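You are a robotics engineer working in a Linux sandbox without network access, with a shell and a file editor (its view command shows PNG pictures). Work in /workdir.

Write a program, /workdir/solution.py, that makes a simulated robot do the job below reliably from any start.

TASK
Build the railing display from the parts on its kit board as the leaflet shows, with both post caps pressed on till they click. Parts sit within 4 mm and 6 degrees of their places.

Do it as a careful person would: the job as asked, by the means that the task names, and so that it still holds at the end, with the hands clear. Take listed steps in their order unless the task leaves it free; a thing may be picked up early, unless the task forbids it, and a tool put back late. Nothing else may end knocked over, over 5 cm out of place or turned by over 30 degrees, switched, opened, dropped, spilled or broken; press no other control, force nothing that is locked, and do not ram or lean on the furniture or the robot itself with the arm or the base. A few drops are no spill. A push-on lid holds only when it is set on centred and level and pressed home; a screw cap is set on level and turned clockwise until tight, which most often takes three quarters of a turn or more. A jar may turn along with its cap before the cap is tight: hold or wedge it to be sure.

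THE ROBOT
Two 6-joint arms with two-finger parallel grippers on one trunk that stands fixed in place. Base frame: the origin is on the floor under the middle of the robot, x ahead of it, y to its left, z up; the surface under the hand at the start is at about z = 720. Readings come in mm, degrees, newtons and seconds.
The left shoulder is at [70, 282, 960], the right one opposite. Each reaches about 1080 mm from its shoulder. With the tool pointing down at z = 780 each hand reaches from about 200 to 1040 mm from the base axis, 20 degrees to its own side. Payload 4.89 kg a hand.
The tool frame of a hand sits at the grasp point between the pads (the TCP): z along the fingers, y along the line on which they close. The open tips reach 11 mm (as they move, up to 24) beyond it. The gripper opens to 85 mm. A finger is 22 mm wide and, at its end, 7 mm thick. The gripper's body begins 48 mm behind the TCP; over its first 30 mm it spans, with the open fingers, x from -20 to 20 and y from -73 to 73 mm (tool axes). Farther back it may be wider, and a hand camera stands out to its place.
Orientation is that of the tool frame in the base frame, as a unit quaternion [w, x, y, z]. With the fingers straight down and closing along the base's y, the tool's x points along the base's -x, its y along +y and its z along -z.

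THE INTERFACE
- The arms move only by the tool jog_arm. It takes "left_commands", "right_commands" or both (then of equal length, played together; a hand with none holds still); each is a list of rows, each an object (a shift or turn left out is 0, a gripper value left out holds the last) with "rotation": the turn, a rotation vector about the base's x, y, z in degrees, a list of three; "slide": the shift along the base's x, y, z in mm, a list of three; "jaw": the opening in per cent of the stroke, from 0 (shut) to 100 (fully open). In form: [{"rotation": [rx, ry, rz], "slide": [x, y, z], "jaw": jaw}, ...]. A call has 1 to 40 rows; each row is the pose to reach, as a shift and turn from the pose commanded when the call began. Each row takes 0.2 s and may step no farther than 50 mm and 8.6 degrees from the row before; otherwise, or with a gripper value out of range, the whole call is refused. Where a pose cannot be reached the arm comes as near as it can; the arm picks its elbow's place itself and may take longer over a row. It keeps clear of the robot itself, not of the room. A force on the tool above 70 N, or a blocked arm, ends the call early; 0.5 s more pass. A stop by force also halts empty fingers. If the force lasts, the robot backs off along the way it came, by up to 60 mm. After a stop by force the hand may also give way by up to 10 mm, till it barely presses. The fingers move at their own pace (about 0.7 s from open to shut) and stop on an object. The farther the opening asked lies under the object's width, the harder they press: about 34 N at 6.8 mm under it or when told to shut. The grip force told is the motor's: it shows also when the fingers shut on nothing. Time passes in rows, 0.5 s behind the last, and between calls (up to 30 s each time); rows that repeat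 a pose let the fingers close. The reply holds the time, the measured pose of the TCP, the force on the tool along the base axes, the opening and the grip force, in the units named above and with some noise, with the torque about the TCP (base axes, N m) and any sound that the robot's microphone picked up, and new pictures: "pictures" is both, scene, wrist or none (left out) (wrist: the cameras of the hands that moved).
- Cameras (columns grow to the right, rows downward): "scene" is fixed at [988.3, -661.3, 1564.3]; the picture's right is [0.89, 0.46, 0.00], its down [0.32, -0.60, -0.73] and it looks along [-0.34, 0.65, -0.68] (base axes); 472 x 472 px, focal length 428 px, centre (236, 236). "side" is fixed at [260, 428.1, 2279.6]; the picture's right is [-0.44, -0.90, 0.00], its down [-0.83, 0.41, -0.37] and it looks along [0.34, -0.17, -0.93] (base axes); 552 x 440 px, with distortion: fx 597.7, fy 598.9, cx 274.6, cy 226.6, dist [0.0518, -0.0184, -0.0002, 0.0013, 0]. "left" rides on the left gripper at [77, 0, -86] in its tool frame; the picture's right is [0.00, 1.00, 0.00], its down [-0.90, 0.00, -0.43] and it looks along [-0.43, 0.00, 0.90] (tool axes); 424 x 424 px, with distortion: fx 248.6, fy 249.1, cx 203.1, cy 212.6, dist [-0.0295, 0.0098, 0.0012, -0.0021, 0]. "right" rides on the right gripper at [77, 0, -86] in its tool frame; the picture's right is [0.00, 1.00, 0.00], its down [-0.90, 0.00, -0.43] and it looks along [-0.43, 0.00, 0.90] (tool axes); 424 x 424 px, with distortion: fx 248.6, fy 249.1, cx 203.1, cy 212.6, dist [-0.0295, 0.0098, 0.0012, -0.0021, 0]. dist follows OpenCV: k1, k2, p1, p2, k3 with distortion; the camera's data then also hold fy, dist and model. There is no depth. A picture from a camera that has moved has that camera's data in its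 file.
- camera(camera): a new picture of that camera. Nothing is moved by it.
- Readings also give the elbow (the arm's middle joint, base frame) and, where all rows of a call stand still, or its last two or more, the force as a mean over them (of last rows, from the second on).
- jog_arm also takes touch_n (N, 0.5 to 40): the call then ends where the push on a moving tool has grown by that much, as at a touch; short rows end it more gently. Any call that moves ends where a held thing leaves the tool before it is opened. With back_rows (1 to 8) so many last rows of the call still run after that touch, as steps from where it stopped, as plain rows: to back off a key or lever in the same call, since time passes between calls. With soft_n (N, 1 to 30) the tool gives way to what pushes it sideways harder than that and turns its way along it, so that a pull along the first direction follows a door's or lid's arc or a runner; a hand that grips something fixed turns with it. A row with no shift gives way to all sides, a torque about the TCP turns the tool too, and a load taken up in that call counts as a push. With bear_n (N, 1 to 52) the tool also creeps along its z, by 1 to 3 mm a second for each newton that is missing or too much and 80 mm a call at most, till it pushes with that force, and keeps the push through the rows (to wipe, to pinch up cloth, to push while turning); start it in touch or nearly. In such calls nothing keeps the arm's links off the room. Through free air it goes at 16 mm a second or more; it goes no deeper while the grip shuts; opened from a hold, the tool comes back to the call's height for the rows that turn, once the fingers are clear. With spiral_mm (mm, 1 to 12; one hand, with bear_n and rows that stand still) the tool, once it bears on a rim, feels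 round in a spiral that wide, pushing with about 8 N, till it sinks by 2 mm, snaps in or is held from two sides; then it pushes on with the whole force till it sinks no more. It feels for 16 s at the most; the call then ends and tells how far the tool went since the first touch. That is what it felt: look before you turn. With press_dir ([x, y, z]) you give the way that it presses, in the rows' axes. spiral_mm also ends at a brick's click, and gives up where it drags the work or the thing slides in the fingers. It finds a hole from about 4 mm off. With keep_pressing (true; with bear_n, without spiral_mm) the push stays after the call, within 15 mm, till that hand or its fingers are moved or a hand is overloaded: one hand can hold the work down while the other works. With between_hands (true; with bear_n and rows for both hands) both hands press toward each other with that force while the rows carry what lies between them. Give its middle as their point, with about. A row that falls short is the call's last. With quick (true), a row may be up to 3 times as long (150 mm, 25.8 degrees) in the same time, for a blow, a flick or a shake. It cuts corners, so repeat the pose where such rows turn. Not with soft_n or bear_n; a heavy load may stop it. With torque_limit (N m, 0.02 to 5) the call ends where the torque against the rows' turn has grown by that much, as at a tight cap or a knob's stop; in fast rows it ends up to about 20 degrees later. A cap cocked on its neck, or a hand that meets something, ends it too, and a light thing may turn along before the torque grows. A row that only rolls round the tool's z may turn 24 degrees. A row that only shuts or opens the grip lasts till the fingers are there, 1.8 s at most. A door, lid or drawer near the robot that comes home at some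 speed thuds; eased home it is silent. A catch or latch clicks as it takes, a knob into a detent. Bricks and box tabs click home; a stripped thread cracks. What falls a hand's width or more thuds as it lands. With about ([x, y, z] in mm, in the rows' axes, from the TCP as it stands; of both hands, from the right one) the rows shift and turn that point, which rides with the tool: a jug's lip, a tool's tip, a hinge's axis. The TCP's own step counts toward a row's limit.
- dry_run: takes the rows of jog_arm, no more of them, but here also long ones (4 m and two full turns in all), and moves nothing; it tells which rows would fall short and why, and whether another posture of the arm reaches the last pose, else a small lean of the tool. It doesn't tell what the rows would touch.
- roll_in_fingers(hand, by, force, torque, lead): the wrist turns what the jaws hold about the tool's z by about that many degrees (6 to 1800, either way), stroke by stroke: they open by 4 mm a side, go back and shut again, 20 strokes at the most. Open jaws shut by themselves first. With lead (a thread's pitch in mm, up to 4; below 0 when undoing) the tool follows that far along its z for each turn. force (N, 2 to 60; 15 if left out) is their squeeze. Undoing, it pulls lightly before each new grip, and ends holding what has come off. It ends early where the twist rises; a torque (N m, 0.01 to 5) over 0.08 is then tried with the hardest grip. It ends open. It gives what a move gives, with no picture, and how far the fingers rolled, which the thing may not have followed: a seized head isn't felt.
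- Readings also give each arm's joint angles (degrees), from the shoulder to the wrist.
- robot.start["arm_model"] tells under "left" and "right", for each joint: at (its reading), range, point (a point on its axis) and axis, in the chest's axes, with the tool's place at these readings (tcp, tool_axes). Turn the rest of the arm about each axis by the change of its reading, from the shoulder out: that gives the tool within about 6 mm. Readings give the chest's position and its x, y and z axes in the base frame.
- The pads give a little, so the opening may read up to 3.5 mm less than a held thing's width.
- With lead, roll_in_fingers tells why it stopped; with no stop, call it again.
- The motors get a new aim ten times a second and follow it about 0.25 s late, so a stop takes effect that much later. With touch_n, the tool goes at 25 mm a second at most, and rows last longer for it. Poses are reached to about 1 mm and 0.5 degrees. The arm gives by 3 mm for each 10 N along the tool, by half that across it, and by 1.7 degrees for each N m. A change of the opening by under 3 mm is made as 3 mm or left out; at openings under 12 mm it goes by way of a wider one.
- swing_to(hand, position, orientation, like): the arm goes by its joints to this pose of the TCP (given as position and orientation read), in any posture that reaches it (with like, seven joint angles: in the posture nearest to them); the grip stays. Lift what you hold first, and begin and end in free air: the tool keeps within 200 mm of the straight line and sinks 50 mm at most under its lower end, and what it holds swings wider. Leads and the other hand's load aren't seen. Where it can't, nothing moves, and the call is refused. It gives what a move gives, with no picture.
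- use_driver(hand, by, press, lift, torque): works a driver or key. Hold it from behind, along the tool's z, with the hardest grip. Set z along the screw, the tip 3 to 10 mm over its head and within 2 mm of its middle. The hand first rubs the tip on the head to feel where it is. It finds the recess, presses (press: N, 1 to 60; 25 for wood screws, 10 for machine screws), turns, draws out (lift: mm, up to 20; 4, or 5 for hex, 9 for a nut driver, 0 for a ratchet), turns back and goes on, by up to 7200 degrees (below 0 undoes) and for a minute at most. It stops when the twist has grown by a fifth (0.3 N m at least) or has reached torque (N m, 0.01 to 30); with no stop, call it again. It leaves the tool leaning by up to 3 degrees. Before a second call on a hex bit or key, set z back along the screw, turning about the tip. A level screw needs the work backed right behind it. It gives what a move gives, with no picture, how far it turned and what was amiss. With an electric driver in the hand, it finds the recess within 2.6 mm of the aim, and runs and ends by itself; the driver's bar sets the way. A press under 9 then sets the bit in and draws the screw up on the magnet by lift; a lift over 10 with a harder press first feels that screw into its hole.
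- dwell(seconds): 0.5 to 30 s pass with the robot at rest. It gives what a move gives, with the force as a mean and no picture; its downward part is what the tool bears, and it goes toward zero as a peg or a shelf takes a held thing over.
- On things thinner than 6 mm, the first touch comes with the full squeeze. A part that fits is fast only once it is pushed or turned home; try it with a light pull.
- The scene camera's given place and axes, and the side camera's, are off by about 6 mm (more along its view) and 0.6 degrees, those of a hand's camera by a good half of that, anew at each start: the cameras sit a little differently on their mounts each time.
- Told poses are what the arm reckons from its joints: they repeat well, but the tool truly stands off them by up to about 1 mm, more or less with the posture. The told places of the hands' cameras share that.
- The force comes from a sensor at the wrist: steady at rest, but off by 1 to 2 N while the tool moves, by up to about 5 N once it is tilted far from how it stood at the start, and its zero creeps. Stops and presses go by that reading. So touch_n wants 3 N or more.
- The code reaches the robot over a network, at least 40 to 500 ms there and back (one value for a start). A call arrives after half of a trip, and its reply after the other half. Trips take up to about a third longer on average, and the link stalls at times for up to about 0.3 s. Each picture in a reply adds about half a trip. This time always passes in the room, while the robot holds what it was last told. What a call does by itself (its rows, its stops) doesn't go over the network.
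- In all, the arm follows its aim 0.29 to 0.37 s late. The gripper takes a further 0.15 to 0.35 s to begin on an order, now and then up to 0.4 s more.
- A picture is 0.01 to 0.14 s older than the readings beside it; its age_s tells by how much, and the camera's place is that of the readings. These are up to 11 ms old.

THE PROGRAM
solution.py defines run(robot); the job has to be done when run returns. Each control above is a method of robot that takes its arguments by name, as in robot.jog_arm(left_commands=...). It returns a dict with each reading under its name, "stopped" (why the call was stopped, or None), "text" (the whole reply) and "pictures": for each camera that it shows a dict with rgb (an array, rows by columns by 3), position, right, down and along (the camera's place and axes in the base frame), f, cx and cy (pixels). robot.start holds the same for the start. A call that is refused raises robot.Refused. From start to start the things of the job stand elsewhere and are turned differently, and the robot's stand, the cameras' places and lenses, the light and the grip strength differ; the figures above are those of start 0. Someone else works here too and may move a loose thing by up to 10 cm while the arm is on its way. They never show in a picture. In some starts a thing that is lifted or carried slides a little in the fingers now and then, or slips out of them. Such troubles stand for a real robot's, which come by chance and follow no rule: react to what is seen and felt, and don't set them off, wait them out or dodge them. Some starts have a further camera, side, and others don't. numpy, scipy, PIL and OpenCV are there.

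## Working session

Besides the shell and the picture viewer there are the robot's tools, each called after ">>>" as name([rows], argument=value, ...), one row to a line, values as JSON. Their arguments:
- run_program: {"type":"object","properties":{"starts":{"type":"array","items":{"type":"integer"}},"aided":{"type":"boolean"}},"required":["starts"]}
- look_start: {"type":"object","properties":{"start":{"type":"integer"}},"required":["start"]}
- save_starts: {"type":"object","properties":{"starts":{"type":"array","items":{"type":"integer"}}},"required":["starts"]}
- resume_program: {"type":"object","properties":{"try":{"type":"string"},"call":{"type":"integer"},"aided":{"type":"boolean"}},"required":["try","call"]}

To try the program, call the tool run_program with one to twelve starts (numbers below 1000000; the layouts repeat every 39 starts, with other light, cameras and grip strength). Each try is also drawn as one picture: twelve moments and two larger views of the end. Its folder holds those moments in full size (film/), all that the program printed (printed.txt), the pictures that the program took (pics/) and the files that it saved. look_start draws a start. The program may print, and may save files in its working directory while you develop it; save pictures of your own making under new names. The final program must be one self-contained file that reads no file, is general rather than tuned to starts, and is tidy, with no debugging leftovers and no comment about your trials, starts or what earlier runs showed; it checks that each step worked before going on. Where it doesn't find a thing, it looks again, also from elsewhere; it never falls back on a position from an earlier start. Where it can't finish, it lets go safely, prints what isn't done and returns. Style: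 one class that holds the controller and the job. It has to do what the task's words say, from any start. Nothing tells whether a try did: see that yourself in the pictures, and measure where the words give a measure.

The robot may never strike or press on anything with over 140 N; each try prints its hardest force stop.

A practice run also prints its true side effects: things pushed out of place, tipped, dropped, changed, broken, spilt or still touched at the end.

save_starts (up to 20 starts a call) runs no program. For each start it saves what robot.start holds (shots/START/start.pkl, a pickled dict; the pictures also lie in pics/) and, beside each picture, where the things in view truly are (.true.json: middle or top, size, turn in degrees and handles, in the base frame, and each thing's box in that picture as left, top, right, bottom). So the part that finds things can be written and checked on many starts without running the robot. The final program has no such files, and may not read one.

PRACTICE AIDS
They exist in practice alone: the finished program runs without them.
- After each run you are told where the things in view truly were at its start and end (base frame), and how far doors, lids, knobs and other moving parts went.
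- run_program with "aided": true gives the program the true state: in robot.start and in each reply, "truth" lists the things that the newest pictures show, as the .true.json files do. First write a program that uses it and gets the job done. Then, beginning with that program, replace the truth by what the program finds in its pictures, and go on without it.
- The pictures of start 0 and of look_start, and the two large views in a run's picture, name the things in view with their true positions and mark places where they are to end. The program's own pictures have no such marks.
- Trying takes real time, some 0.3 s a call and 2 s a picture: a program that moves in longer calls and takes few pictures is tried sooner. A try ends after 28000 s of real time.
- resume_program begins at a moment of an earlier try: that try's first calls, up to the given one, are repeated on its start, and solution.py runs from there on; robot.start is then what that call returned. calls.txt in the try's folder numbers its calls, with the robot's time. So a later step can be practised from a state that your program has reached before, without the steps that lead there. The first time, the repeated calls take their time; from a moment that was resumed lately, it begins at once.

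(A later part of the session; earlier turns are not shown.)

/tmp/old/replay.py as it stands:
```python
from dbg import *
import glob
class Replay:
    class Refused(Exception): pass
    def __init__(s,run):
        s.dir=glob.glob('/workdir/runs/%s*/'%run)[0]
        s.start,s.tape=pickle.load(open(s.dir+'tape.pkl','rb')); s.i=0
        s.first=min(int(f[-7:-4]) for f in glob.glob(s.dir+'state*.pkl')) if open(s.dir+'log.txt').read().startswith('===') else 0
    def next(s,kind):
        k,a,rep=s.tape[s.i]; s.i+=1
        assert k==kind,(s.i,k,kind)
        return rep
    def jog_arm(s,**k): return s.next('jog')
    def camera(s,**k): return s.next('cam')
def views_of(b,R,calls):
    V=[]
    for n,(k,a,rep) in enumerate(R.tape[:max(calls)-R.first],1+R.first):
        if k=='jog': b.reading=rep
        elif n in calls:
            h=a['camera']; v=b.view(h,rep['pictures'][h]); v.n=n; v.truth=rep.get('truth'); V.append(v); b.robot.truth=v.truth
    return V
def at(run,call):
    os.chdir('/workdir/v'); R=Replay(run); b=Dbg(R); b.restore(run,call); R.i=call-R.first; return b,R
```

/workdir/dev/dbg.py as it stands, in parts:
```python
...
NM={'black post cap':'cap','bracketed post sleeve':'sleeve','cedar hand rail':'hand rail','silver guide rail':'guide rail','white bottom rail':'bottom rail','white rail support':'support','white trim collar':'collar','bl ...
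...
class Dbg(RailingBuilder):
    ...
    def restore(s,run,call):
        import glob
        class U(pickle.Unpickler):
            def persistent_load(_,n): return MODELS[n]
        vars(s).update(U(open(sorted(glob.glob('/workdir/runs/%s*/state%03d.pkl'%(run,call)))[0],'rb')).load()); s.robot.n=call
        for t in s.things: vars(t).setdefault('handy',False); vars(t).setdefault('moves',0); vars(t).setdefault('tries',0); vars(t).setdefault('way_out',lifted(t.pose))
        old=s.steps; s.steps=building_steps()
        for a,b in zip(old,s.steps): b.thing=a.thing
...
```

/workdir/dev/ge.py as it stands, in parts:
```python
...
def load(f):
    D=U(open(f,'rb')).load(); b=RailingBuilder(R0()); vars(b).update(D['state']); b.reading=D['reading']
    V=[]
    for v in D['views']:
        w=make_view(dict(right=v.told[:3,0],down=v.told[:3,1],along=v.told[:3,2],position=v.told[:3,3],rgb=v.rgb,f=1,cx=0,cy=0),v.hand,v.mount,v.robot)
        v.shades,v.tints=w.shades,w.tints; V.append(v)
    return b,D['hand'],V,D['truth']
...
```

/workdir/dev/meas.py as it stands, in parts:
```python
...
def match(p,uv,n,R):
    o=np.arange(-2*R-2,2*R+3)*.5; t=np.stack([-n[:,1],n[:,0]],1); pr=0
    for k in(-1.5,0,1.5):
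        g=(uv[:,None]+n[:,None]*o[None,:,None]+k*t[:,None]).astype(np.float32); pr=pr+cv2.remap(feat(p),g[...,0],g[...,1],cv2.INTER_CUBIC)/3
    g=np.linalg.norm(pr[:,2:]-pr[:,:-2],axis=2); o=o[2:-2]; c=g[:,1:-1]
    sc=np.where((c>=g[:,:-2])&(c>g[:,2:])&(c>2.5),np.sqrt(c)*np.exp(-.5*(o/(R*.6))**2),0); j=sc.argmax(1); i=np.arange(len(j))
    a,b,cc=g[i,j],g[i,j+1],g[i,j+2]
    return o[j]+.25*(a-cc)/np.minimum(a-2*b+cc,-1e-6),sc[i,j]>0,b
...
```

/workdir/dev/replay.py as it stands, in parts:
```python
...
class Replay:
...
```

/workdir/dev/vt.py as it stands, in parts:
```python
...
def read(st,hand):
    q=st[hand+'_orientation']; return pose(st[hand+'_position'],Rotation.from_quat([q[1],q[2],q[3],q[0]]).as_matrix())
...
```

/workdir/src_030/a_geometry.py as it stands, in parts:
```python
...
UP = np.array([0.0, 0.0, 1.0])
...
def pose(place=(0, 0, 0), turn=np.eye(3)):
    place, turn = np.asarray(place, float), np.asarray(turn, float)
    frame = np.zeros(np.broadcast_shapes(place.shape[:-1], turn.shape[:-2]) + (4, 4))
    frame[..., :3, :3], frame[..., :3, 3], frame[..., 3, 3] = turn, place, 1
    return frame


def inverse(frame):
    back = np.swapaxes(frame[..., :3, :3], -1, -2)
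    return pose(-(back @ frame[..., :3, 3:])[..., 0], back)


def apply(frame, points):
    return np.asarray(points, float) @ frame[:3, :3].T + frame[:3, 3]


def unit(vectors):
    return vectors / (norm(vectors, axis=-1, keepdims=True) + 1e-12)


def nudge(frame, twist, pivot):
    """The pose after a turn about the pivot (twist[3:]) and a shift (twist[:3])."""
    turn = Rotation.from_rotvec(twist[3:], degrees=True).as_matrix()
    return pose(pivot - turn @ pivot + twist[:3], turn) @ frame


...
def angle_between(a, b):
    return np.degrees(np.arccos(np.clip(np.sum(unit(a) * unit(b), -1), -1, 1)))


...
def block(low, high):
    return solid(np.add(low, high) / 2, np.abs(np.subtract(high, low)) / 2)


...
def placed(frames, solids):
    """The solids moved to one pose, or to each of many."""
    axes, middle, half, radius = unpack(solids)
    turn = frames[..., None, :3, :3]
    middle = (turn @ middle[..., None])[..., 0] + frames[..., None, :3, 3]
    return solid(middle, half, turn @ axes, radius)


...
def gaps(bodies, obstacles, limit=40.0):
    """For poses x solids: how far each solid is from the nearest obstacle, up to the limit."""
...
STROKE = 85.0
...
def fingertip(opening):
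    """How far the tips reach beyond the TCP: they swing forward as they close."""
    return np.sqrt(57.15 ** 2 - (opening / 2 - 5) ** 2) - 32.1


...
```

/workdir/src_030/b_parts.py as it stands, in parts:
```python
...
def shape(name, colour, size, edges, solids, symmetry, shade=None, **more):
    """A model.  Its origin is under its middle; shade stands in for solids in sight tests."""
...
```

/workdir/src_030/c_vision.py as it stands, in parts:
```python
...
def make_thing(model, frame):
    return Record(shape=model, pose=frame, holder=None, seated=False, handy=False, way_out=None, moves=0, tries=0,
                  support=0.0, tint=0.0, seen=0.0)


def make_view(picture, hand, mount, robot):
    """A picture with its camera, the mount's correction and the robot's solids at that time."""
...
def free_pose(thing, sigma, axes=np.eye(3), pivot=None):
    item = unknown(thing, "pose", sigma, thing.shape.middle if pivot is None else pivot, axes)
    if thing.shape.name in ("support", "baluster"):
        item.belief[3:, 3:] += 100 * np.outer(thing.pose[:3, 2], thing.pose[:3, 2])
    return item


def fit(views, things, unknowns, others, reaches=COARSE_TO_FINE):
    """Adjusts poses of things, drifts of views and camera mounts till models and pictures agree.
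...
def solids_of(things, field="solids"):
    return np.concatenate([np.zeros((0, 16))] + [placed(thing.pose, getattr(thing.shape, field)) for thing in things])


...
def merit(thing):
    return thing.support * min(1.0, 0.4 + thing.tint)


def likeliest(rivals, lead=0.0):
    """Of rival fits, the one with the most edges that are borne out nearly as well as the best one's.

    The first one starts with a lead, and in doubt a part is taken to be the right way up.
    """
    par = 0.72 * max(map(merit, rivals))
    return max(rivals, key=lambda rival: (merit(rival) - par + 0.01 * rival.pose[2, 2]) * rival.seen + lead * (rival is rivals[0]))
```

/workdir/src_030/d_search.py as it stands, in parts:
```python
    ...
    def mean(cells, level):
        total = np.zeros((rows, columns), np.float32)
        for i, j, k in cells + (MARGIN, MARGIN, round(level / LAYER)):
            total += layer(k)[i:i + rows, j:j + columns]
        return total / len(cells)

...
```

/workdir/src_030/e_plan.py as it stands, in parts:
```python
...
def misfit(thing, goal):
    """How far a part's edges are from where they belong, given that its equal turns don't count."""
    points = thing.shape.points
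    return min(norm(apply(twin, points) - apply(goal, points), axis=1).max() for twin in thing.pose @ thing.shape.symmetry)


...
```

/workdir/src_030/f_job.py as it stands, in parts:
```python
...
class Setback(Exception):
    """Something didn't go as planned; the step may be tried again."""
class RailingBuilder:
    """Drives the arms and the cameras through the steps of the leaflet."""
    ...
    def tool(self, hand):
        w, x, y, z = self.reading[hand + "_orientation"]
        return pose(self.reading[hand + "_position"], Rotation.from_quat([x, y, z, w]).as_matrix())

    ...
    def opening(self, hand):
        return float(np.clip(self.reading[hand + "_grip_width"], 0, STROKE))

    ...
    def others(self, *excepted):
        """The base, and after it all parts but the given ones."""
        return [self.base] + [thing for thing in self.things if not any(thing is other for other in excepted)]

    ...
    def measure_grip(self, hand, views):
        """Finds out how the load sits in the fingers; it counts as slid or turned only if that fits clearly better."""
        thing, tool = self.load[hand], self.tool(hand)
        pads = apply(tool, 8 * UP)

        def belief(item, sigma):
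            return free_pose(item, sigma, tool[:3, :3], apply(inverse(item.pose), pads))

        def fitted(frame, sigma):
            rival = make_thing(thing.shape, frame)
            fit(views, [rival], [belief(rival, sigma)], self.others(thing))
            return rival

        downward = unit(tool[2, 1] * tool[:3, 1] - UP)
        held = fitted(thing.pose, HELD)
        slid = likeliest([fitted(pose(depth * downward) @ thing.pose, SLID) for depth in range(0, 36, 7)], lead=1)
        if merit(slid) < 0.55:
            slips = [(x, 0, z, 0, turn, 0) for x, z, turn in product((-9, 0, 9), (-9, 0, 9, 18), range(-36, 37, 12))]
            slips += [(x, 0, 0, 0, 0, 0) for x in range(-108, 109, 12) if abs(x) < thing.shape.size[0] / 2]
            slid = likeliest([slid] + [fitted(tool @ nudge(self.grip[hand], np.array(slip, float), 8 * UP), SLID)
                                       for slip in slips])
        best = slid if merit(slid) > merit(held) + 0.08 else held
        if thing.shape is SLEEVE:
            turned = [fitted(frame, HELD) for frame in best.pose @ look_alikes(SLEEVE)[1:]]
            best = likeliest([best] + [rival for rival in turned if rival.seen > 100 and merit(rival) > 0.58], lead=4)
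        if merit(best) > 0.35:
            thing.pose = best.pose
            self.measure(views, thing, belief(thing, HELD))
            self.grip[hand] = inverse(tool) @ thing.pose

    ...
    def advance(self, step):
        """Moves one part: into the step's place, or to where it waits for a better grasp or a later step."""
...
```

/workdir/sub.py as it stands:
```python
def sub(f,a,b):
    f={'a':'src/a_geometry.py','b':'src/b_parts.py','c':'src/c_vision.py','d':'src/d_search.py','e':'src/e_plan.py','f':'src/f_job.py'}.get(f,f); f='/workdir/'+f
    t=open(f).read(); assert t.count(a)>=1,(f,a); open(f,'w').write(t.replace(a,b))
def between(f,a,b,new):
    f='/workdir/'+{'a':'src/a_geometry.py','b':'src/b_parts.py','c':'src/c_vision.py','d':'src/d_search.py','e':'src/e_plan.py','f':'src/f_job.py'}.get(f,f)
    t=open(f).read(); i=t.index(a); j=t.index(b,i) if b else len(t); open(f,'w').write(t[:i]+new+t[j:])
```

View /workdir/v/x.png

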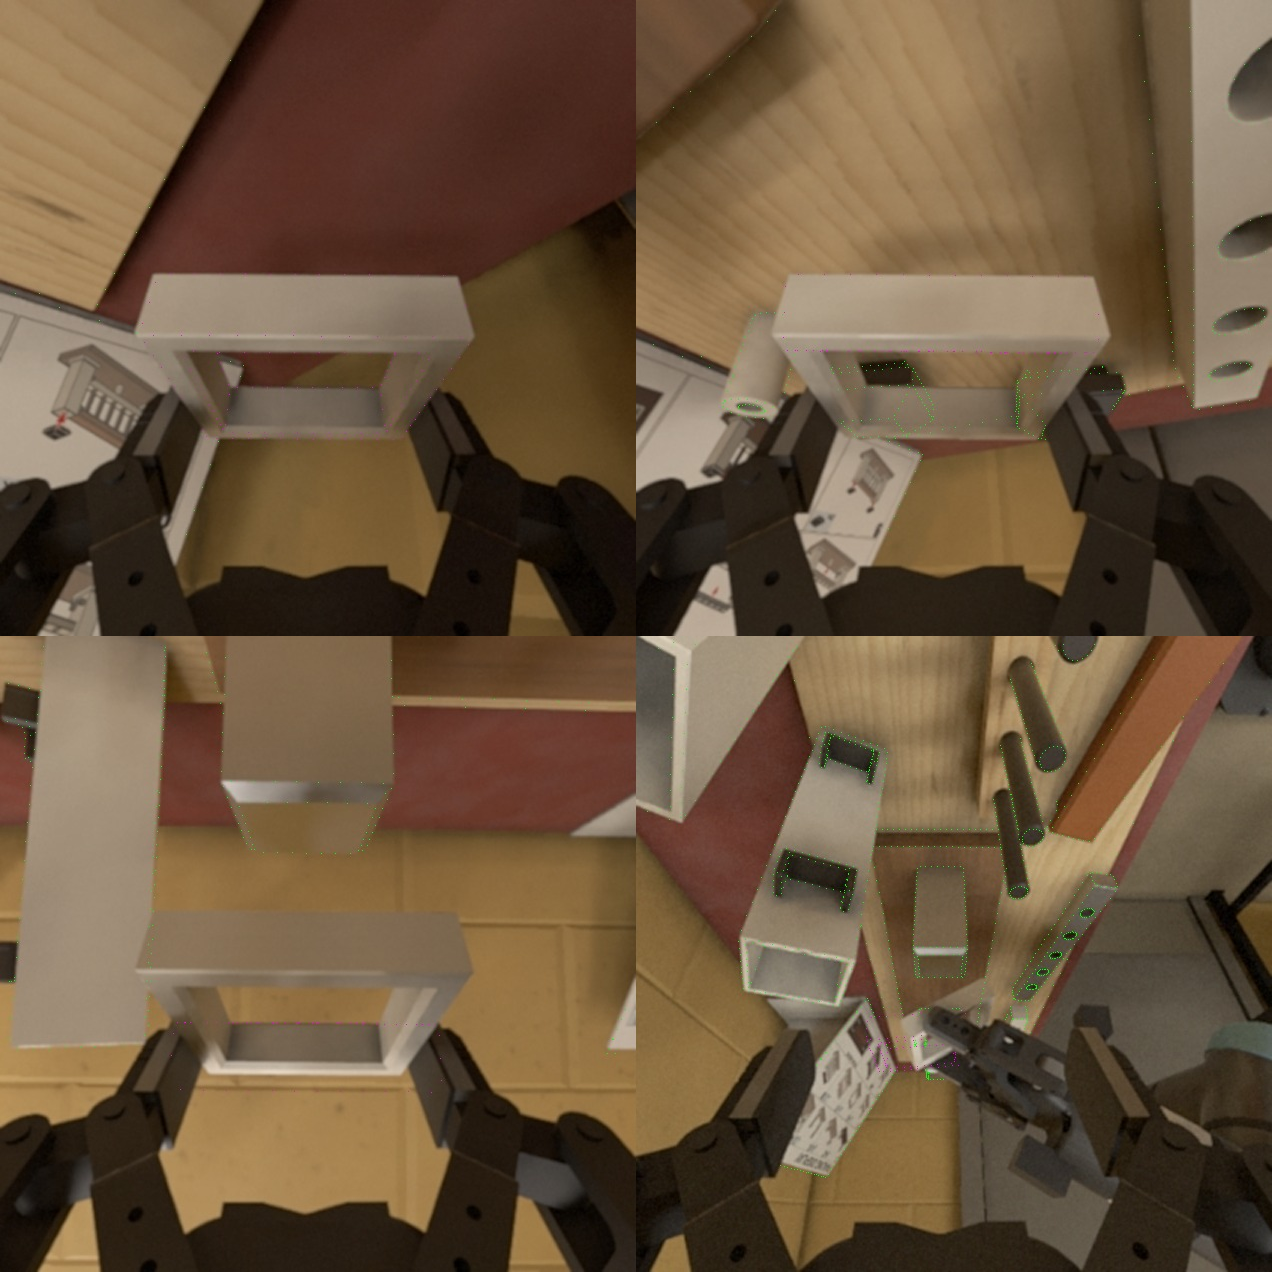

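```bash
cd /workdir/dev && cat replay.py; cat slips2.py | head -50; cat sv.py; ls ../runs | wc -l; ls ../runs | tr '\n' ' '; du -sh ../runs; df -h /workdir | tail -1; ls ../grips | head
```

```text
from dbg import *
import glob
class Replay:
    class Refused(Exception): pass
    def __init__(s,run):
        s.dir=sorted(glob.glob('/workdir/runs/%s*/'%run))[0]
        s.start,s.tape=pickle.load(open(s.dir+'tape.pkl','rb')); s.i=0
        s.first=min(int(f[-7:-4]) for f in glob.glob(s.dir+'state*.pkl')) if open(s.dir+'log.txt').read().startswith('===') else 0
    def next(s,kind):
        k,a,rep=s.tape[s.i]; s.i+=1
        assert k==kind,(s.i,k,kind)
        return rep
    def jog_arm(s,**k): return s.next('jog')
    def camera(s,**k): return s.next('cam')
def views_of(b,R,calls):
    V=[]
    for n,(k,a,rep) in enumerate(R.tape[:max(calls)-R.first],1+R.first):
        if k=='jog': b.reading=rep
        elif n in calls:
            h=a['camera']; v=b.view(h,rep['pictures'][h]); v.n=n; v.truth=rep.get('truth'); V.append(v); b.robot.truth=v.truth
    return V
def at(run,call):
    os.chdir('/workdir/v'); R=Replay(run); b=Dbg(R); b.restore(run,call); R.i=call-R.first; return b,R
import sys,glob,re
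for f in sorted(sum((glob.glob('/workdir/runs/%s*/log.txt'%a) for a in sys.argv[1:]),[])):
    L=open(f).read().split('\n'); pick=None
    for i,l in enumerate(L):
        if l.startswith('PICK'): pick=i
        if 'slipped out' in l and l.startswith('PRINT'):
            J=[x for x in L[pick:i] if re.match(r'\s+#',x)]; k=[n for n,x in enumerate(J) if 'jaw0' in x][0]
            name=L[pick].split()[2]; S=lambda x:re.sub(r' +',' ',x)
            fo=next((x for x in L[i:] if x.startswith('  found '+name)),None)
            import numpy as np
            P=lambda x:np.array(re.search(r'p\[(.*?)\]',x)[1].split(),float)
            print(f.split('/')[3][4:],name,S(re.search(r'at (\[.*?\])',L[pick])[1]),'tz',S(re.search(r' z (\[.*?\])',L[pick])[1]),'moved',(P(J[-1])-P(J[k])).astype(int),'->',fo and S(re.search(r'at (\[.*?\])',fo)[1]+' '+fo[fo.find('tilt'):]))
"""offline survey from a tape"""
from replay import *
from tools import save,bright,up
def survey_views(run,verbose=False):
    os.makedirs('/tmp/w%d'%os.getpid(),exist_ok=True); os.chdir('/tmp/w%d'%os.getpid()); R=Replay(run); b=Dbg(R); b.overlay=lambda *a:None
    b.find_base()
    calls=[n for n,(k,a,r) in enumerate(R.tape[:28],1) if k=='cam']
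    V=views_of(b,R,calls)
    T=[]
    for t in [t for v in V for t in v.truth or []]+list(R.start.get('truth') or []):
        if not any(t['name']==o['name'] and norm(np.subtract(t['centre'],o['centre']))<5 for o in T): T.append(t)
    b.robot.truth=T
    return b,V
def draw(v,things,k=1.5,col=(0,255,0),crop=None):
    im=np.ascontiguousarray(up(bright(v.rgb,.75),k))
    for _,t,e in edge_pairs([v],things,[]):
        for p in (project(v,camera_pose(v),apply(t.pose,t.shape.points[e.index]))[0]+.5)*k: cv2.circle(im,(int(p[0]),int(p[1])),0 if k<2.5 else 1,col,-1)
    return im
def grid(n,ims,cols):
    ims=list(ims)
    while len(ims)%cols: ims.append(ims[0]*0)
    save(n,np.vstack([np.hstack(ims[j:j+cols]) for j in range(0,len(ims),cols)]))
def crops(V,things,centre,n=6,half=80,k=2.6):
    out=[]
    for v in V:
        p,ok=project(v,camera_pose(v),centre[None])
        if ok[0]:
            im=np.pad(draw(v,things,k),((300,300),(300,300),(0,0))); x,y=(p[0]*k+300).astype(int); h=int(half*k)
            out.append((norm(p[0]-212)+norm(camera_pose(v)[:3,3]-centre),im[y-h:y+h,x-h:x+h]))
    return [o[1] for o in sorted(out,key=lambda o:o[0])[:n]]
def report(b,allp=False):
    out=[]
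    for th in b.things:
        T=[t for t in b.robot.truth if NM.get(t['name'])==th.shape.name]
        c=apply(th.pose,th.shape.middle+([9,0,0] if th.shape is SLEEVE else 0))
        if th.shape is LEAFLET: continue
        if not T: out.append('?'+b.desc(th)); continue
        t=min(T,key=lambda t:norm(c-t['centre'])); tilt=angle_between(th.pose[:3,2],UP)
        dt=abs(tilt-t['tilt'])
        if th.shape in (BALUSTER,SUPPORT,COLLAR): dt=min(dt,abs(180-tilt-t['tilt']))
        if allp or norm(c-t['centre'])>3 or dt>3 or merit(th)<.55: out.append(('BAD ' if norm(c-t['centre'])>3 or dt>3 else 'low ')+b.desc(th))
    return out
if __name__=='__main__':
    for run in sys.argv[1:]:
        t0=time.process_time(); b,V=survey_views(run); b.calibrate(V,COARSE_TO_FINE); b.search(V); b.calibrate(V,FINE)
        print(run,'missing',[m.name for m in b.missing()],'cpu %.0f'%(time.process_time()-t0),flush=True)
        for l in report(b): print('   ',l)
        b.robot.n=0; b.save(); os.rename('state000.pkl','/workdir/surv/%s.pkl'%run.split('start')[-1])
112
003_start0 004_start0 005_start0 006_start10 006_start2 006_start31 006_start37 007_start0 008_start0 009_start0 010_start0 011_start0 012_start1 012_start2 012_start3 012_start4 012_start5 012_start6 013_start10 013_start19 013_start25 013_start3 013_start31 013_start33 013_start37 013_start38 013_start7 013_start8 014_start7 015_start8 016_start1 016_start10 016_start11 016_start2 016_start25 016_start31 016_start37 016_start38 016_start4 016_start6 016_start8 016_start9 017_start1 017_start37 017_start8 018_start8 019_start8 020_start10 020_start11 020_start12 020_start2 020_start25 020_start31 020_start38 020_start4 020_start6 020_start9 021_start52 021_start53 022_start52 023_start4 024_start15 024_start16 024_start17 024_start18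 024_start20 024_start21 024_start22 024_start23 024_start24 024_start26 024_start27 024_start9 025_start20 025_start37 026_start28 026_start29 026_start3 026_start30 026_start32 026_start33 026_start34 026_start35 026_start36 026_start7 027_start23 027_start3 027_start36 027_start43 027_start47 027_start49 027_start54 027_start9 028_start29 028_start35 028_start36 029_start29 029_start30 029_start34 029_start43 030_start100 030_start101 030_start102 030_start103 030_start104 030_start105 030_start106 030_start107 030_start108 030_start109 030_start110 030_start111 11G	../runs
/dev/vda        252G   13G   70G  15% /
013_start10_037.pkl
013_start10_042.pkl
013_start10_048.pkl
013_start10_065.pkl
013_start10_129.pkl
013_start10_134.pkl
013_start10_140.pkl
013_start10_157.pkl
013_start10_162.pkl
013_start10_180.pkl
```

```bash
cd /workdir && python - <<'E'
import re,glob,numpy as np,collections
S=collections.defaultdict(list)
for f in sorted(glob.glob('runs/02[5-7]*/log.txt')+glob.glob('runs/030*/log.txt')):
    L=open(f).read().split('\n')
    for a,b in zip(L,L[1:]):
        if b.startswith(' grip change'):
            v=np.array(re.findall(r'-?\d+\.\d*',b),float)
            m=re.match(r' measure #(\d+) (.*?) at .*sup (\S+) tint (\S+) seen (\d+)',a)
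            if not m: print(f,'no measure',a[:60]); continue
            nv=a.split('drift')[1].count('[')
            S[m[2],nv].append((float(m[3]),float(m[4]),int(m[5])))
            if np.abs(v[:3]).max()>4 or np.abs(v[3:]).max()>3: print(f[5:-8],a[9:].split('drift')[0][:150],v)
for k,v in sorted(S.items()):
    v=np.array(v); print(k,len(v),'sup',np.percentile(v[:,0],[0,5,50]).round(2),'tint',np.percentile(v[:,1],[0,5,50]).round(2),'seen',np.percentile(v[:,2],[0,5,50]).round())
E
```

```text
025_start20 #161 sleeve at [   0.1 -167.4  275. ] sup 0.82 tint 0.86 seen 140 vs truth [0.6 2.3 0.2] yaw 89.8/90 tilt 1.4/1  [-5.3 -0.4  2.9  0.1 -1.3  0.1]
025_start37 #447 baluster at [ -4.4 -94.  329.8] sup 0.87 tint 0.92 seen 100 vs truth [-0.1 -0.3 -0.3] yaw 0.2/-76 tilt 5.5/6  [-3.2 -0.1  2.5 -0.   5.5  0. ]
026_start32 #471 cap at [ -1.  169.3 294.1] sup 0.61 tint 0.87 seen 155 vs truth [ 0.  -0.5  0.1] yaw -0.8/89 tilt 1.7/2  [ 0.8  0.7  5.6  0.2 -1.5  0. ]
026_start33 #42 collar at [ -0.3 169.5 182. ] sup 0.59 tint 0.86 seen 141 vs truth [-0.7  0.6 -0.8] yaw -0.1/0 tilt 4.3/2  [-0.4  0.6  1.8 -0.   4.4  0.3]
026_start34 #133 sleeve at [  56.6 -373.4  150.4] sup 0.74 tint 0.91 seen 225 vs truth [ 0.4  0.3 -0.3] yaw 146.3/146 tilt 0.6/1  [ 0.9 -1.   4.1 -0.  -0.  -0.2]
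026_start34 #213 bottom rail at [ -0.8  -0.5 106.5] sup 0.84 tint 0.94 seen 214 vs truth [0.1 1.2 0.5] yaw 90.1/-90 tilt 0.4/0  [0.5 0.  4.2 0.1 0.1 0. ]
027_start49 #110 sleeve at [ -0.8 165.4 277.1] sup 0.77 tint 0.67 seen 137 vs truth [-0.9  0.1  0.2] yaw -89.8/-90 tilt 1.4/1  [ 1.2 -0.3  4.1  0.4 -1.1 -0.5]
027_start49 #174 sleeve at [   5.2 -170.8  280.7] sup 0.74 tint 0.76 seen 239 vs truth [-0.6 -0.1  0.8] yaw 89.6/90 tilt 4.0/4  [-1.2 -0.9  3.   0.3  3.9 -0.2]
027_start49 #331 baluster at [  1.4  95.6 324.1] sup 0.89 tint 0.88 seen 115 vs truth [-0.7  0.4  0.1] yaw -0.0/-76 tilt 2.6/2  [ 3.   0.8  4.7 -0.7 -2.1  0.4]
027_start9 #54 collar at [ -0.1 169.9  44. ] sup 0.76 tint 0.89 seen 117 vs truth [ 0.5 -0.2 -0. ] yaw 0.1/-180 tilt 3.2/3  [ 0.6  0.2  0.5 -0.   3.3 -0.3]
027_start9 #133 sleeve at [  87.1 -508.4  130.1] sup 0.79 tint 0.77 seen 146 vs truth [-0.1  0.2  0.7] yaw 102.4/103 tilt 2.3/2  [ 7.6 -0.  11.4  2.  -0.2 -0.8]
030_start101 #54 collar at [  0.2 169.   43.5] sup 0.72 tint 0.70 seen 145   [-0.6 -0.2  1.6 -0.1  3.1  0.2]
030_start101 #153 sleeve at [  28.4 -377.9  130.2] sup 0.73 tint 0.88 seen 86   [18.9  0.1 16.5  0.3  0.3  0.5]
030_start104 #49 collar at [  0.5 169.6 155.1] sup 0.60 tint 0.85 seen 140   [-2.9 -0.4  2.9 -0.6  5.8  0.1]
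030_start104 #55 collar at [ -0.6 171.2  48.9] sup 0.76 tint 0.93 seen 77   [ 3.4 -0.2 -3.2 -0.1 -7.1 -0.3]
030_start108 #73 collar at [-57.6 304.5  37.7] sup 0.66 tint 0.82 seen 25   [13.7 -0.3 20.1 -0.2 29.9  0. ]
030_start108 #83 collar at [  17.5 -169.6  213.5] sup 0.38 tint 0.56 seen 90   [-34.3  -0.4  -3.2  -0.3  -5.1   0.2]
030_start109 #388 baluster at [ -54.5 -465.8  118.4] sup 0.81 tint 0.86 seen 54   [-4.7 -0.3  4.4  0.   3.2 -0. ]
030_start109 #393 baluster at [ -3.  -91.7 329. ] sup 0.90 tint 0.92 seen 106   [ 4.9  0.7 -3.3 -0.1 -2.6  0.1]
('baluster', 1) 149 sup [0.52 0.71 0.84] tint [0.67 0.78 0.85] seen [26. 57. 59.]
('baluster', 2) 292 sup [0.74 0.8  0.86] tint [0.71 0.85 0.93] seen [ 46.  85. 107.]
('bottom rail', 1) 29 sup [0.81 0.82 0.85] tint [0.72 0.83 0.89] seen [76. 78. 85.]
('bottom rail', 2) 116 sup [0.78 0.81 0.86] tint [0.77 0.87 0.93] seen [115. 172. 203.]
('cap', 1) 63 sup [0.47 0.53 0.66] tint [0.6  0.69 0.88] seen [74. 74. 76.]
('cap', 2) 114 sup [0.59 0.63 0.7 ] tint [0.73 0.81 0.89] seen [119. 123. 138.]
('collar', 1) 77 sup [0.47 0.51 0.63] tint [0.58 0.64 0.82] seen [25. 92. 98.]
('collar', 2) 190 sup [0.38 0.55 0.72] tint [0.52 0.72 0.9 ] seen [ 57.  79. 148.]
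('guide rail', 1) 30 sup [0.62 0.64 0.72] tint [0.49 0.57 0.71] seen [81. 82. 87.]
('guide rail', 2) 116 sup [0.67 0.7  0.78] tint [0.59 0.62 0.8 ] seen [168. 177. 193.]
('hand rail', 1) 29 sup [0.62 0.72 0.79] tint [0.55 0.75 0.84] seen [18. 24. 28.]
('hand rail', 2) 58 sup [0.6  0.63 0.71] tint [0.65 0.74 0.84] seen [ 83.  88. 105.]
('sleeve', 1) 83 sup [0.64 0.68 0.77] tint [0.22 0.47 0.75] seen [30. 38. 90.]
('sleeve', 2) 119 sup [0.68 0.71 0.76] tint [0.61 0.63 0.79] seen [103. 133. 214.]
('support', 1) 29 sup [0.65 0.65 0.72] tint [0.22 0.23 0.58] seen [49. 51. 60.]
('support', 2) 58 sup [0.7  0.73 0.78] tint [0.54 0.59 0.72] seen [54. 58. 71.]
```

```bash
cd /workdir/dev && cat grab.py; echo ------; cat ge.py; ls ../grips | wc -l; du -sh ../grips; ls ../grips | cut -d_ -f1,2 | sort | uniq -c
```

```text
"""replays tapes and stores the inputs of each measure_grip"""
from replay import *
import copy
class P(pickle.Pickler):
    def persistent_id(_,o): return o.name if isinstance(o,Record) and hasattr(o,'symmetry') else None
class G(Dbg):
    def overlay(s,*a): pass
    def save(s): pass
    def measure_grip(s,hand,views):
        V=[Record(**{**vars(v),'shades':None,'tints':None,'classes':None}) for v in views]
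        with open('/workdir/grips/%s_%03d.pkl'%(s.name,s.robot.n),'wb') as f:
            P(f).dump(dict(hand=hand,views=V,truth=s.robot.truth,state={k:getattr(s,k) for k in ('base','things','load','grip','mounts')},reading={k:v for k,v in s.reading.items() if k not in('pictures','truth')}))
        super().measure_grip(hand,views)
os.makedirs('/workdir/grips',exist_ok=True)
for run in sys.argv[1:]:
    R=Replay(run); first=min(int(f[-7:-4]) for f in glob.glob(R.dir+'state*.pkl'))
    os.makedirs('/tmp/w%d'%os.getpid(),exist_ok=True); os.chdir('/tmp/w%d'%os.getpid())
    b=G(R); b.name=run; b.restore(run,first); R.i=first; f_job.print=lambda *a:None
    try: b.build()
    except Exception as e: print(repr(e)[:100])
    print(run,b.robot.n,len(R.tape),flush=True)
------
"""evaluate measure_grip variants on stored inputs"""
from replay import *
class U(pickle.Unpickler):
    def persistent_load(_,n): return MODELS[n]
class R0:
    start={}; Refused=Exception
def load(f):
    D=U(open(f,'rb')).load(); b=RailingBuilder(R0()); vars(b).update(D['state']); b.reading=D['reading']
    V=[]
    for v in D['views']:
        w=make_view(dict(right=v.told[:3,0],down=v.told[:3,1],along=v.told[:3,2],position=v.told[:3,3],rgb=v.rgb,f=1,cx=0,cy=0),v.hand,v.mount,v.robot)
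        v.shades,v.tints=w.shades,w.tints; V.append(v)
    return b,D['hand'],V,D['truth']
def err(th,T):
    T=[t for t in T or [] if NM.get(t['name'])==th.shape.name]
    if not T: return None
    c=apply(th.pose,th.shape.middle+([9,0,0] if th.shape is SLEEVE else 0)); t=min(T,key=lambda t:norm(c-t['centre']))
    tilt=angle_between(th.pose[:3,2],UP); dt=min(abs(tilt-t['tilt']),abs(180-tilt-t['tilt']))
    if norm(c-t['centre'])>40: return None
    return np.r_[c-t['centre'],dt]
if __name__=='__main__':
  for f in sorted(glob.glob('/workdir/grips/*.pkl'))[int(sys.argv[1])::2]:
    b,hand,V,T=load(f); thing=b.load[hand]; tool=b.tool(hand); P=thing.pose.copy(); out=[]
    for sig in (np.array([1,.8,1,.5,.7,.5]),IN_HAND):
        r=make_thing(thing.shape,P)
        fit(V,[r],[free_pose(r,sig,tool[:3,:3],apply(inverse(r.pose),tool[:3,3]+8*tool[:3,2]))],b.others(thing))
        out.append((r,err(r,T)))
    d=twist_between(inverse(tool)@out[0][0].pose,inverse(tool)@out[1][0].pose,apply(inverse(b.grip[hand]),(0,0,8)))
    if norm(d)>1.0: print(f[19:-4],thing.shape.name[:6],len(V),'d',d,*['| m%.2f s%d e%s'%(merit(r),r.seen,e) for r,e in out],flush=True)
180
145M	../grips
     34 013_start10
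     42 013_start19
      8 013_start25
     10 013_start31
     37 013_start33
      3 013_start38
     38 013_start7
      8 013_start8
```

```bash
cd /workdir/dev && rm -rf ../grips && cat > grab.py <<'E'
"""replays tapes step by step and stores the inputs of each measure_grip"""
from replay import *
class P(pickle.Pickler):
    def persistent_id(_,o): return o.name if isinstance(o,Record) and hasattr(o,'symmetry') else None
class G(Dbg):
    def overlay(s,*a): pass
    def save(s): pass
    def find_missing(s): raise Setback('skip')
    def search_table(s): raise Setback('skip')
    def follow(s,hand,route):
        n=0
        while s.robot.r.tape[s.robot.r.i][0]=='jog' and len(s.robot.r.tape[s.robot.r.i][1].get(hand+'_commands',[]))==40 and 'touch_n' not in s.robot.r.tape[s.robot.r.i][1]: s.jog(hand,[{}])
        s.jog(hand,[{}])
    def measure_grip(s,hand,views):
        V=[Record(**{**vars(v),'shades':None,'tints':None,'classes':None}) for v in views]
        if ' measure #%d %s'%(s.robot.n,s.load[hand].shape.name) not in s.oldlog: raise Setback('diverged')
        with open('/workdir/grips/%s_%03d.pkl'%(s.name,s.robot.n),'wb') as f:
            P(f).dump(dict(hand=hand,views=V,truth=s.robot.truth,grasp=getattr(s,'grasp0',None),state={k:getattr(s,k) for k in ('base','things','load','grip','mounts','setbacks')},reading={k:v for k,v in s.reading.items() if k not in('pictures','truth')}))
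        s.count+=1
        super().measure_grip(hand,views)
G.follow=Dbg.follow
os.makedirs('/workdir/grips',exist_ok=True)
for run in sys.argv[1:]:
    R=Replay(run); calls=sorted(int(f[-7:-4]) for f in glob.glob(R.dir+'state*.pkl'))
    os.makedirs('/tmp/w%d'%os.getpid(),exist_ok=True); os.chdir('/tmp/w%d'%os.getpid())
    b=G(R); b.name=run; b.oldlog=open(R.dir+'log.txt').read(); f_job.print=lambda *a:None; bad=0; total=0
    for c in calls:
        b.restore(run,c); b.name=run; b.count=0; R.i=c-R.first
        try:
            if b.due(): b.advance(b.due())
        except (Setback,AssertionError,IndexError) as e: bad+=1
        total+=b.count
    print(run,total,'of',b.oldlog.count('grip change'),'bad',bad,flush=True)
E
A=$(ls ../runs | grep -E '^(027|030)' | awk 'NR%2==0'); B=$(ls ../runs | grep -E '^(027|030)' | awk 'NR%2==1')
A="$A 026_start33 026_start32 026_start34 029_start30 029_start43"; B="$B 025_start20 025_start37 028_start35 028_start36 028_start29"
(python grab.py $A > /tmp/gA.txt 2>&1 &) ; python grab.py $B > /tmp/gB.txt 2>&1; cat /tmp/gA.txt /tmp/gB.txt
```

```text
Still running in the background as job /tmp/bash_jobs.1000/abf2b8a654b9 (pid 8981).
```

```bash
sleep 45; cat /tmp/gA.txt /tmp/gB.txt; ls /workdir/grips | wc -l; pgrep -f grab.py
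```

```text
027_start3 53 of 53 bad 0
027_start43 53 of 53 bad 0
027_start49 56 of 56 bad 9
027_start9 51 of 51 bad 0
030_start101 54 of 56 bad 2
030_start103 51 of 51 bad 0
030_start105 51 of 51 bad 0
030_start107 51 of 51 bad 0
030_start109 51 of 51 bad 0
030_start111 51 of 51 bad 0
026_start33 51 of 54 bad 2
026_start32 43 of 51 bad 4
026_start34 51 of 51 bad 0
029_start30 54 of 69 bad 12
027_start23 47 of 53 bad 4
027_start36 51 of 51 bad 0
027_start47 55 of 55 bad 0
027_start54 55 of 55 bad 0
030_start100 51 of 51 bad 0
030_start102 55 of 57 bad 2
030_start104 53 of 53 bad 0
030_start106 51 of 51 bad 0
030_start108 7 of 7 bad 4
030_start110 47 of 51 bad 3
025_start20 50 of 53 bad 4
025_start37 41 of 53 bad 8
028_start35 40 of 68 bad 17
028_start36 29 of 61 bad 19
028_start29 12 of 46 bad 20
1393
8994
```

```bash
cd /workdir && cp -r src src_030b 2>/dev/null; cd dev && cat > ge.py <<'E'
"""evaluate measure_grip on stored inputs: ge.py tag part parts [perturb]"""
from replay import *
class U(pickle.Unpickler):
    def persistent_load(_,n): return MODELS[n]
class R0:
    start={}; Refused=Exception
def load(f):
    D=U(open(f,'rb')).load(); b=RailingBuilder(R0()); vars(b).update(D['state']); b.reading=D['reading']
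    V=[]
    for v in D['views']:
        w=make_view(dict(right=v.told[:3,0],down=v.told[:3,1],along=v.told[:3,2],position=v.told[:3,3],rgb=v.rgb,f=1,cx=0,cy=0),v.hand,v.mount,v.robot)
        v.shades,v.tints=w.shades,w.tints; V.append(v)
    return b,D['hand'],V,D['truth']
def err(th,T):
    T=[t for t in T or [] if NM.get(t['name'])==th.shape.name]
    if not T: return None
    c=apply(th.pose,th.shape.middle+([9,0,0] if th.shape is SLEEVE else 0)); t=min(T,key=lambda t:norm(c-t['centre']))
    tilt=angle_between(th.pose[:3,2],UP); dt=min(abs(tilt-t['tilt']),abs(180-tilt-t['tilt']))
    if norm(c-t['centre'])>60: return None
    return np.r_[c-t['centre'],dt]
if __name__=='__main__':
    tag,part,parts=sys.argv[1],int(sys.argv[2]),int(sys.argv[3]); pert=len(sys.argv)>4; out={}
    files=sorted(glob.glob('/workdir/grips/*.pkl'))
    if pert: files=files[::int(sys.argv[4])]
    for k,f in list(enumerate(files))[part::parts]:
        b,hand,V,T=load(f); thing=b.load[hand]; tool=b.tool(hand); g0=b.grip[hand].copy(); tw=None
        if pert:
            if f.endswith('108_083.pkl'): continue
            rng=np.random.default_rng(k); down=unit(tool[2,1]*tool[:3,1]-UP)@tool[:3,:3]
            tw=np.r_[down*rng.uniform(0,22),0,0,0] if k%3==0 else np.r_[down*rng.uniform(0,8)+rng.normal(0,3,3)*(1,0,1),0,rng.uniform(-30,30),0]
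            b.grip[hand]=nudge(g0,-tw,8*UP); thing.pose=tool@b.grip[hand]
        t0=time.process_time(); b.measure_grip(hand,V)
        out[os.path.basename(f)[:-4]]=dict(name=thing.shape.name,nv=len(V),grip=b.grip[hand],g0=g0,err=err(thing,T),merit=merit(thing),seen=thing.seen,tw=tw,cpu=time.process_time()-t0)
    pickle.dump(out,open('/tmp/ge_%s_%d.pkl'%(tag,part),'wb'))
E
cat > gc.py.txt <<'E'
E
rm gc.py.txt; cat > gcmp.py <<'E'
from dbg import *
import glob
def L(t):
    o={}
    for f in glob.glob('/tmp/ge_%s_?.pkl'%t): o.update(pickle.load(open(f,'rb')))
    return o
def dist(name,a,b):
    m=MODELS[name]; return misfit(make_thing(m,a),b) if m not in (BALUSTER,SUPPORT) else min(norm(apply(a,[(0,0,0),(0,0,m.size[2])])[::s]-apply(b,[(0,0,0),(0,0,m.size[2])]),axis=1).max() for s in (1,-1))
if sys.argv[1]=='p':
    ref=L(sys.argv[2])
    for t in sys.argv[3:]:
        P=L(t); S={}
        for k,v in P.items(): S.setdefault((v['name'],v['nv']),[]).append(dist(v['name'],v['grip'],ref[k]['grip']))
        print(t,'cpu %.2f'%np.mean([v['cpu'] for v in P.values()]),'bad>4:',sum((np.array(d)>4).sum() for d in S.values()),'of',len(P),' '.join('%s%d:%d/%d'%(k[0][:3],k[1],(np.array(d)>4).sum(),len(d)) for k,d in sorted(S.items())))
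else:
    A,B=L(sys.argv[1]),L(sys.argv[2])
    for k in sorted(A):
        a,b=A[k],B[k]; bad=lambda e:e is not None and (norm(e[:3])>2.6 or e[3]>2.5)
        if dist(a['name'],a['grip'],b['grip'])>1 or bad(b['err']): print(k,a['name'],a['nv'],*['| chg %.1f m%.2f s%d e%s'%(dist(x['name'],x['grip'],x['g0']),x['merit'],x['seen'],x['err']) for x in (a,b)])
    print(np.mean([v['cpu'] for v in A.values()]),np.mean([v['cpu'] for v in B.values()]))
E
pgrep -f grab.py; (python ge.py old 0 2 &) ; time python ge.py old 1 2; sleep 20; python gcmp.py old old
```

```text
025_start37_442 baluster 1 | chg 2.2 m0.74 s58 e[ 3.6 -0.8 -0.8  5.5] | chg 2.2 m0.74 s58 e[ 3.6 -0.8 -0.8  5.5]
025_start37_468 hand rail 1 | chg 1.3 m0.72 s26 e[-0.7  1.2 -2.3  1.4] | chg 1.3 m0.72 s26 e[-0.7  1.2 -2.3  1.4]
026_start32_395 baluster 1 | chg 0.9 m0.82 s58 e[ 0.6 -2.6 -0.2  0.6] | chg 0.9 m0.82 s58 e[ 0.6 -2.6 -0.2  0.6]
026_start34_037 collar 1 | chg 1.7 m0.58 s112 e[-1.4  1.9 -1.9  0.2] | chg 1.7 m0.58 s112 e[-1.4  1.9 -1.9  0.2]
026_start34_054 collar 2 | chg 1.1 m0.70 s78 e[-0.7 -0.8 -1.1  2.8] | chg 1.1 m0.70 s78 e[-0.7 -0.8 -1.1  2.8]
027_start23_414 baluster 1 | chg 2.6 m0.76 s59 e[ 2.  -1.9 -0.1  0.2] | chg 2.6 m0.76 s59 e[ 2.  -1.9 -0.1  0.2]
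027_start36_271 baluster 1 | chg 1.7 m0.86 s62 e[ 2.8 -0.3 -0.6  0.1] | chg 1.7 m0.86 s62 e[ 2.8 -0.3 -0.6  0.1]
027_start36_383 baluster 1 | chg 1.2 m0.74 s60 e[ 2.1 -1.7 -0.2  0.6] | chg 1.2 m0.74 s60 e[ 2.1 -1.7 -0.2  0.6]
028_start35_580 baluster 1 | chg 3.8 m0.83 s38 e[-2.3 -0.2  1.9  1.3] | chg 3.8 m0.83 s38 e[-2.3 -0.2  1.9  1.3]
029_start30_695 cap 1 | chg 2.1 m0.52 s114 e[-0.3  0.2  2.6  0.6] | chg 2.1 m0.52 s114 e[-0.3  0.2  2.6  0.6]
029_start30_697 cap 1 | chg 1.7 m0.54 s112 e[-2.9  0.8  0.9  1. ] | chg 1.7 m0.54 s112 e[-2.9  0.8  0.9  1. ]
029_start30_712 cap 1 | chg 6.6 m0.56 s106 e[-3.1  0.5  4.3  2.4] | chg 6.6 m0.56 s106 e[-3.1  0.5  4.3  2.4]
029_start30_717 cap 2 | chg 0.9 m0.48 s141 e[-3.9  0.6 -3.3  2.8] | chg 0.9 m0.48 s141 e[-3.9  0.6 -3.3  2.8]
029_start43_037 collar 1 | chg 2.3 m0.51 s101 e[ 0.6  0.3 -0.7  2.5] | chg 2.3 m0.51 s101 e[ 0.6  0.3 -0.7  2.5]
0.21339487294332868 0.21339487294332868
real	2m37.915s
user	2m34.409s
sys	0m0.912s
```

```bash
cd /workdir/dev && (python ge.py oldp 0 2 2 &) ; time python ge.py oldp 1 2 2; sleep 30; python gcmp.py p old oldp
```

```text
oldp cpu 0.75 bad>4: 45 of 696 bal1:21/70 bal2:6/133 bot1:0/14 bot2:0/48 cap1:0/27 cap2:1/46 col1:4/36 col2:5/81 gui1:0/15 gui2:0/50 han1:5/13 han2:0/24 sle1:3/41 sle2:0/55 sup1:0/17 sup2:0/26
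real	4m48.941s
user	4m45.267s
sys	0m0.669s
```

```bash
cd /workdir && python - <<'E'
from sub import *
sub('c','''    The first one starts with a lead, and in doubt a part is taken to be the right way up.
    """
    par = 0.72 * max(map(merit, rivals))
''','''    Fits that show few edges set no standard.  The first one starts with a lead, and in doubt a
    part is taken to be the right way up.
    """
    most = max(rival.seen * merit(rival) for rival in rivals)
    par = 0.72 * max(merit(rival) for rival in rivals if rival.seen * merit(rival) >= 0.5 * most)
''')
sub('f','''        pads = apply(tool, 8 * UP)

        def belief(item, sigma):
            return free_pose(item, sigma, tool[:3, :3], apply(inverse(item.pose), pads))

        def fitted(frame, sigma):
            rival = make_thing(thing.shape, frame)
            fit(views, [rival], [belief(rival, sigma)], self.others(thing))
            return rival
''','''        tip = fingertip(self.opening(hand))
        between_pads = placed(tool, block((-10, -STROKE / 2, tip - 37), (10, STROKE / 2, tip))[None])

        def belief(item, sigma):
            return free_pose(item, sigma, tool[:3, :3], apply(inverse(item.pose) @ tool, 8 * UP))

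        def fitted(frame, sigma):
            rival = make_thing(thing.shape, frame)
            fit(views, [rival], [belief(rival, sigma)], self.others(thing))
            rival.support *= gaps(solids_of([rival]), between_pads).min() < 0
            return rival
''')
sub('f','''        best = slid if merit(slid) > merit(held) + 0.08 else held
''','''        best = likeliest([held, slid]) if merit(slid) > merit(held) + 0.08 else held
''')
E
cd dev; (python ge.py n1 0 2; python ge.py n1p 0 2 2) & (python ge.py n1 1 2; python ge.py n1p 1 2 2); wait; python gcmp.py old n1; python gcmp.py p old oldp n1p
```

```text
Still running in the background as job /tmp/bash_jobs.1000/d14afd0220d9 (pid 9278).
```

```bash
cat /tmp/bash_jobs.1000/d14afd0220d9/std*; grep -n "712\|717\|706\|700" /workdir/runs/029_start30/log.txt | head -20 | cut -c1-200
```

```text
025_start37_442 baluster 1 | chg 2.2 m0.74 s58 e[ 3.6 -0.8 -0.8  5.5] | chg 2.2 m0.74 s58 e[ 3.6 -0.8 -0.8  5.5]
025_start37_468 hand rail 1 | chg 1.3 m0.72 s26 e[-0.7  1.2 -2.3  1.4] | chg 1.3 m0.72 s26 e[-0.7  1.2 -2.3  1.4]
026_start32_395 baluster 1 | chg 0.9 m0.82 s58 e[ 0.6 -2.6 -0.2  0.6] | chg 0.9 m0.82 s58 e[ 0.6 -2.6 -0.2  0.6]
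026_start34_037 collar 1 | chg 1.7 m0.58 s112 e[-1.4  1.9 -1.9  0.2] | chg 1.7 m0.58 s112 e[-1.4  1.9 -1.9  0.2]
026_start34_054 collar 2 | chg 1.1 m0.70 s78 e[-0.7 -0.8 -1.1  2.8] | chg 1.1 m0.70 s78 e[-0.7 -0.8 -1.1  2.8]
027_start23_414 baluster 1 | chg 2.6 m0.76 s59 e[ 2.  -1.9 -0.1  0.2] | chg 2.6 m0.76 s59 e[ 2.  -1.9 -0.1  0.2]
027_start36_271 baluster 1 | chg 1.7 m0.86 s62 e[ 2.8 -0.3 -0.6  0.1] | chg 1.7 m0.86 s62 e[ 2.8 -0.3 -0.6  0.1]
027_start36_383 baluster 1 | chg 1.2 m0.74 s60 e[ 2.1 -1.7 -0.2  0.6] | chg 1.2 m0.74 s60 e[ 2.1 -1.7 -0.2  0.6]
028_start35_580 baluster 1 | chg 3.8 m0.83 s38 e[-2.3 -0.2  1.9  1.3] | chg 3.8 m0.83 s38 e[-2.3 -0.2  1.9  1.3]
029_start30_695 cap 1 | chg 2.1 m0.52 s114 e[-0.3  0.2  2.6  0.6] | chg 2.1 m0.52 s114 e[-0.3  0.2  2.6  0.6]
029_start30_697 cap 1 | chg 1.7 m0.54 s112 e[-2.9  0.8  0.9  1. ] | chg 1.7 m0.54 s112 e[-2.9  0.8  0.9  1. ]
029_start30_712 cap 1 | chg 6.6 m0.56 s106 e[-3.1  0.5  4.3  2.4] | chg 6.6 m0.56 s106 e[-3.1  0.5  4.3  2.4]
029_start30_717 cap 2 | chg 0.9 m0.48 s141 e[-3.9  0.6 -3.3  2.8] | chg 0.9 m0.48 s141 e[-3.9  0.6 -3.3  2.8]
029_start43_037 collar 1 | chg 2.3 m0.51 s101 e[ 0.6  0.3 -0.7  2.5] | chg 2.3 m0.51 s101 e[ 0.6  0.3 -0.7  2.5]
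030_start108_073 collar 1 | chg 36.7 m0.66 s25 eNone | chg 0.9 m0.53 s108 eNone
0.21339487294332868 0.27370729652654235
oldp cpu 0.75 bad>4: 45 of 696 bal1:21/70 bal2:6/133 bot1:0/14 bot2:0/48 cap1:0/27 cap2:1/46 col1:4/36 col2:5/81 gui1:0/15 gui2:0/50 han1:5/13 han2:0/24 sle1:3/41 sle2:0/55 sup1:0/17 sup2:0/26
n1p cpu 1.00 bad>4: 43 of 696 bal1:21/70 bal2:4/133 bot1:0/14 bot2:0/48 cap1:0/27 cap2:1/46 col1:4/36 col2:5/81 gui1:0/15 gui2:0/50 han1:5/13 han2:0/24 sle1:3/41 sle2:0/55 sup1:0/17 sup2:0/26
8:   #13 t27 l n16  p[ 700.7  762.4 1051.7] f[ 0.5 -0.2 -0.4] w85.1  
386:   #326 t706 l n1  p[663.7 603.9 820.9] f[ 0.1 -0.7  0.1] w42.3  
789:   #700 t1473 l n1  p[660.2  46.2 828.9] f[-0.1  0.1 -0.5] w59.9  
797:   #706 t1485 l n7  p[664.7  46.9 841.6] f[-0.1  0.   0.2] w71.7  
803: measure #712 cap at [-124.5 -234.9   78.3] sup 0.56 tint 0.80 seen 106 vs truth [-3.1  0.5  4.3] yaw 0.7/-91 tilt 87.6/90 drift [-0.4 -0.2  0.1]
807: measure #717 cap at [  -0.5 -169.7  299.7] sup 0.48 tint 0.74 seen 141 vs truth [-3.9  0.6 -3.3] yaw 0.6/-89 tilt 0.2/3 drift [-0.1 -0.1 -0. ] [0.1 0.1 0.2]
```

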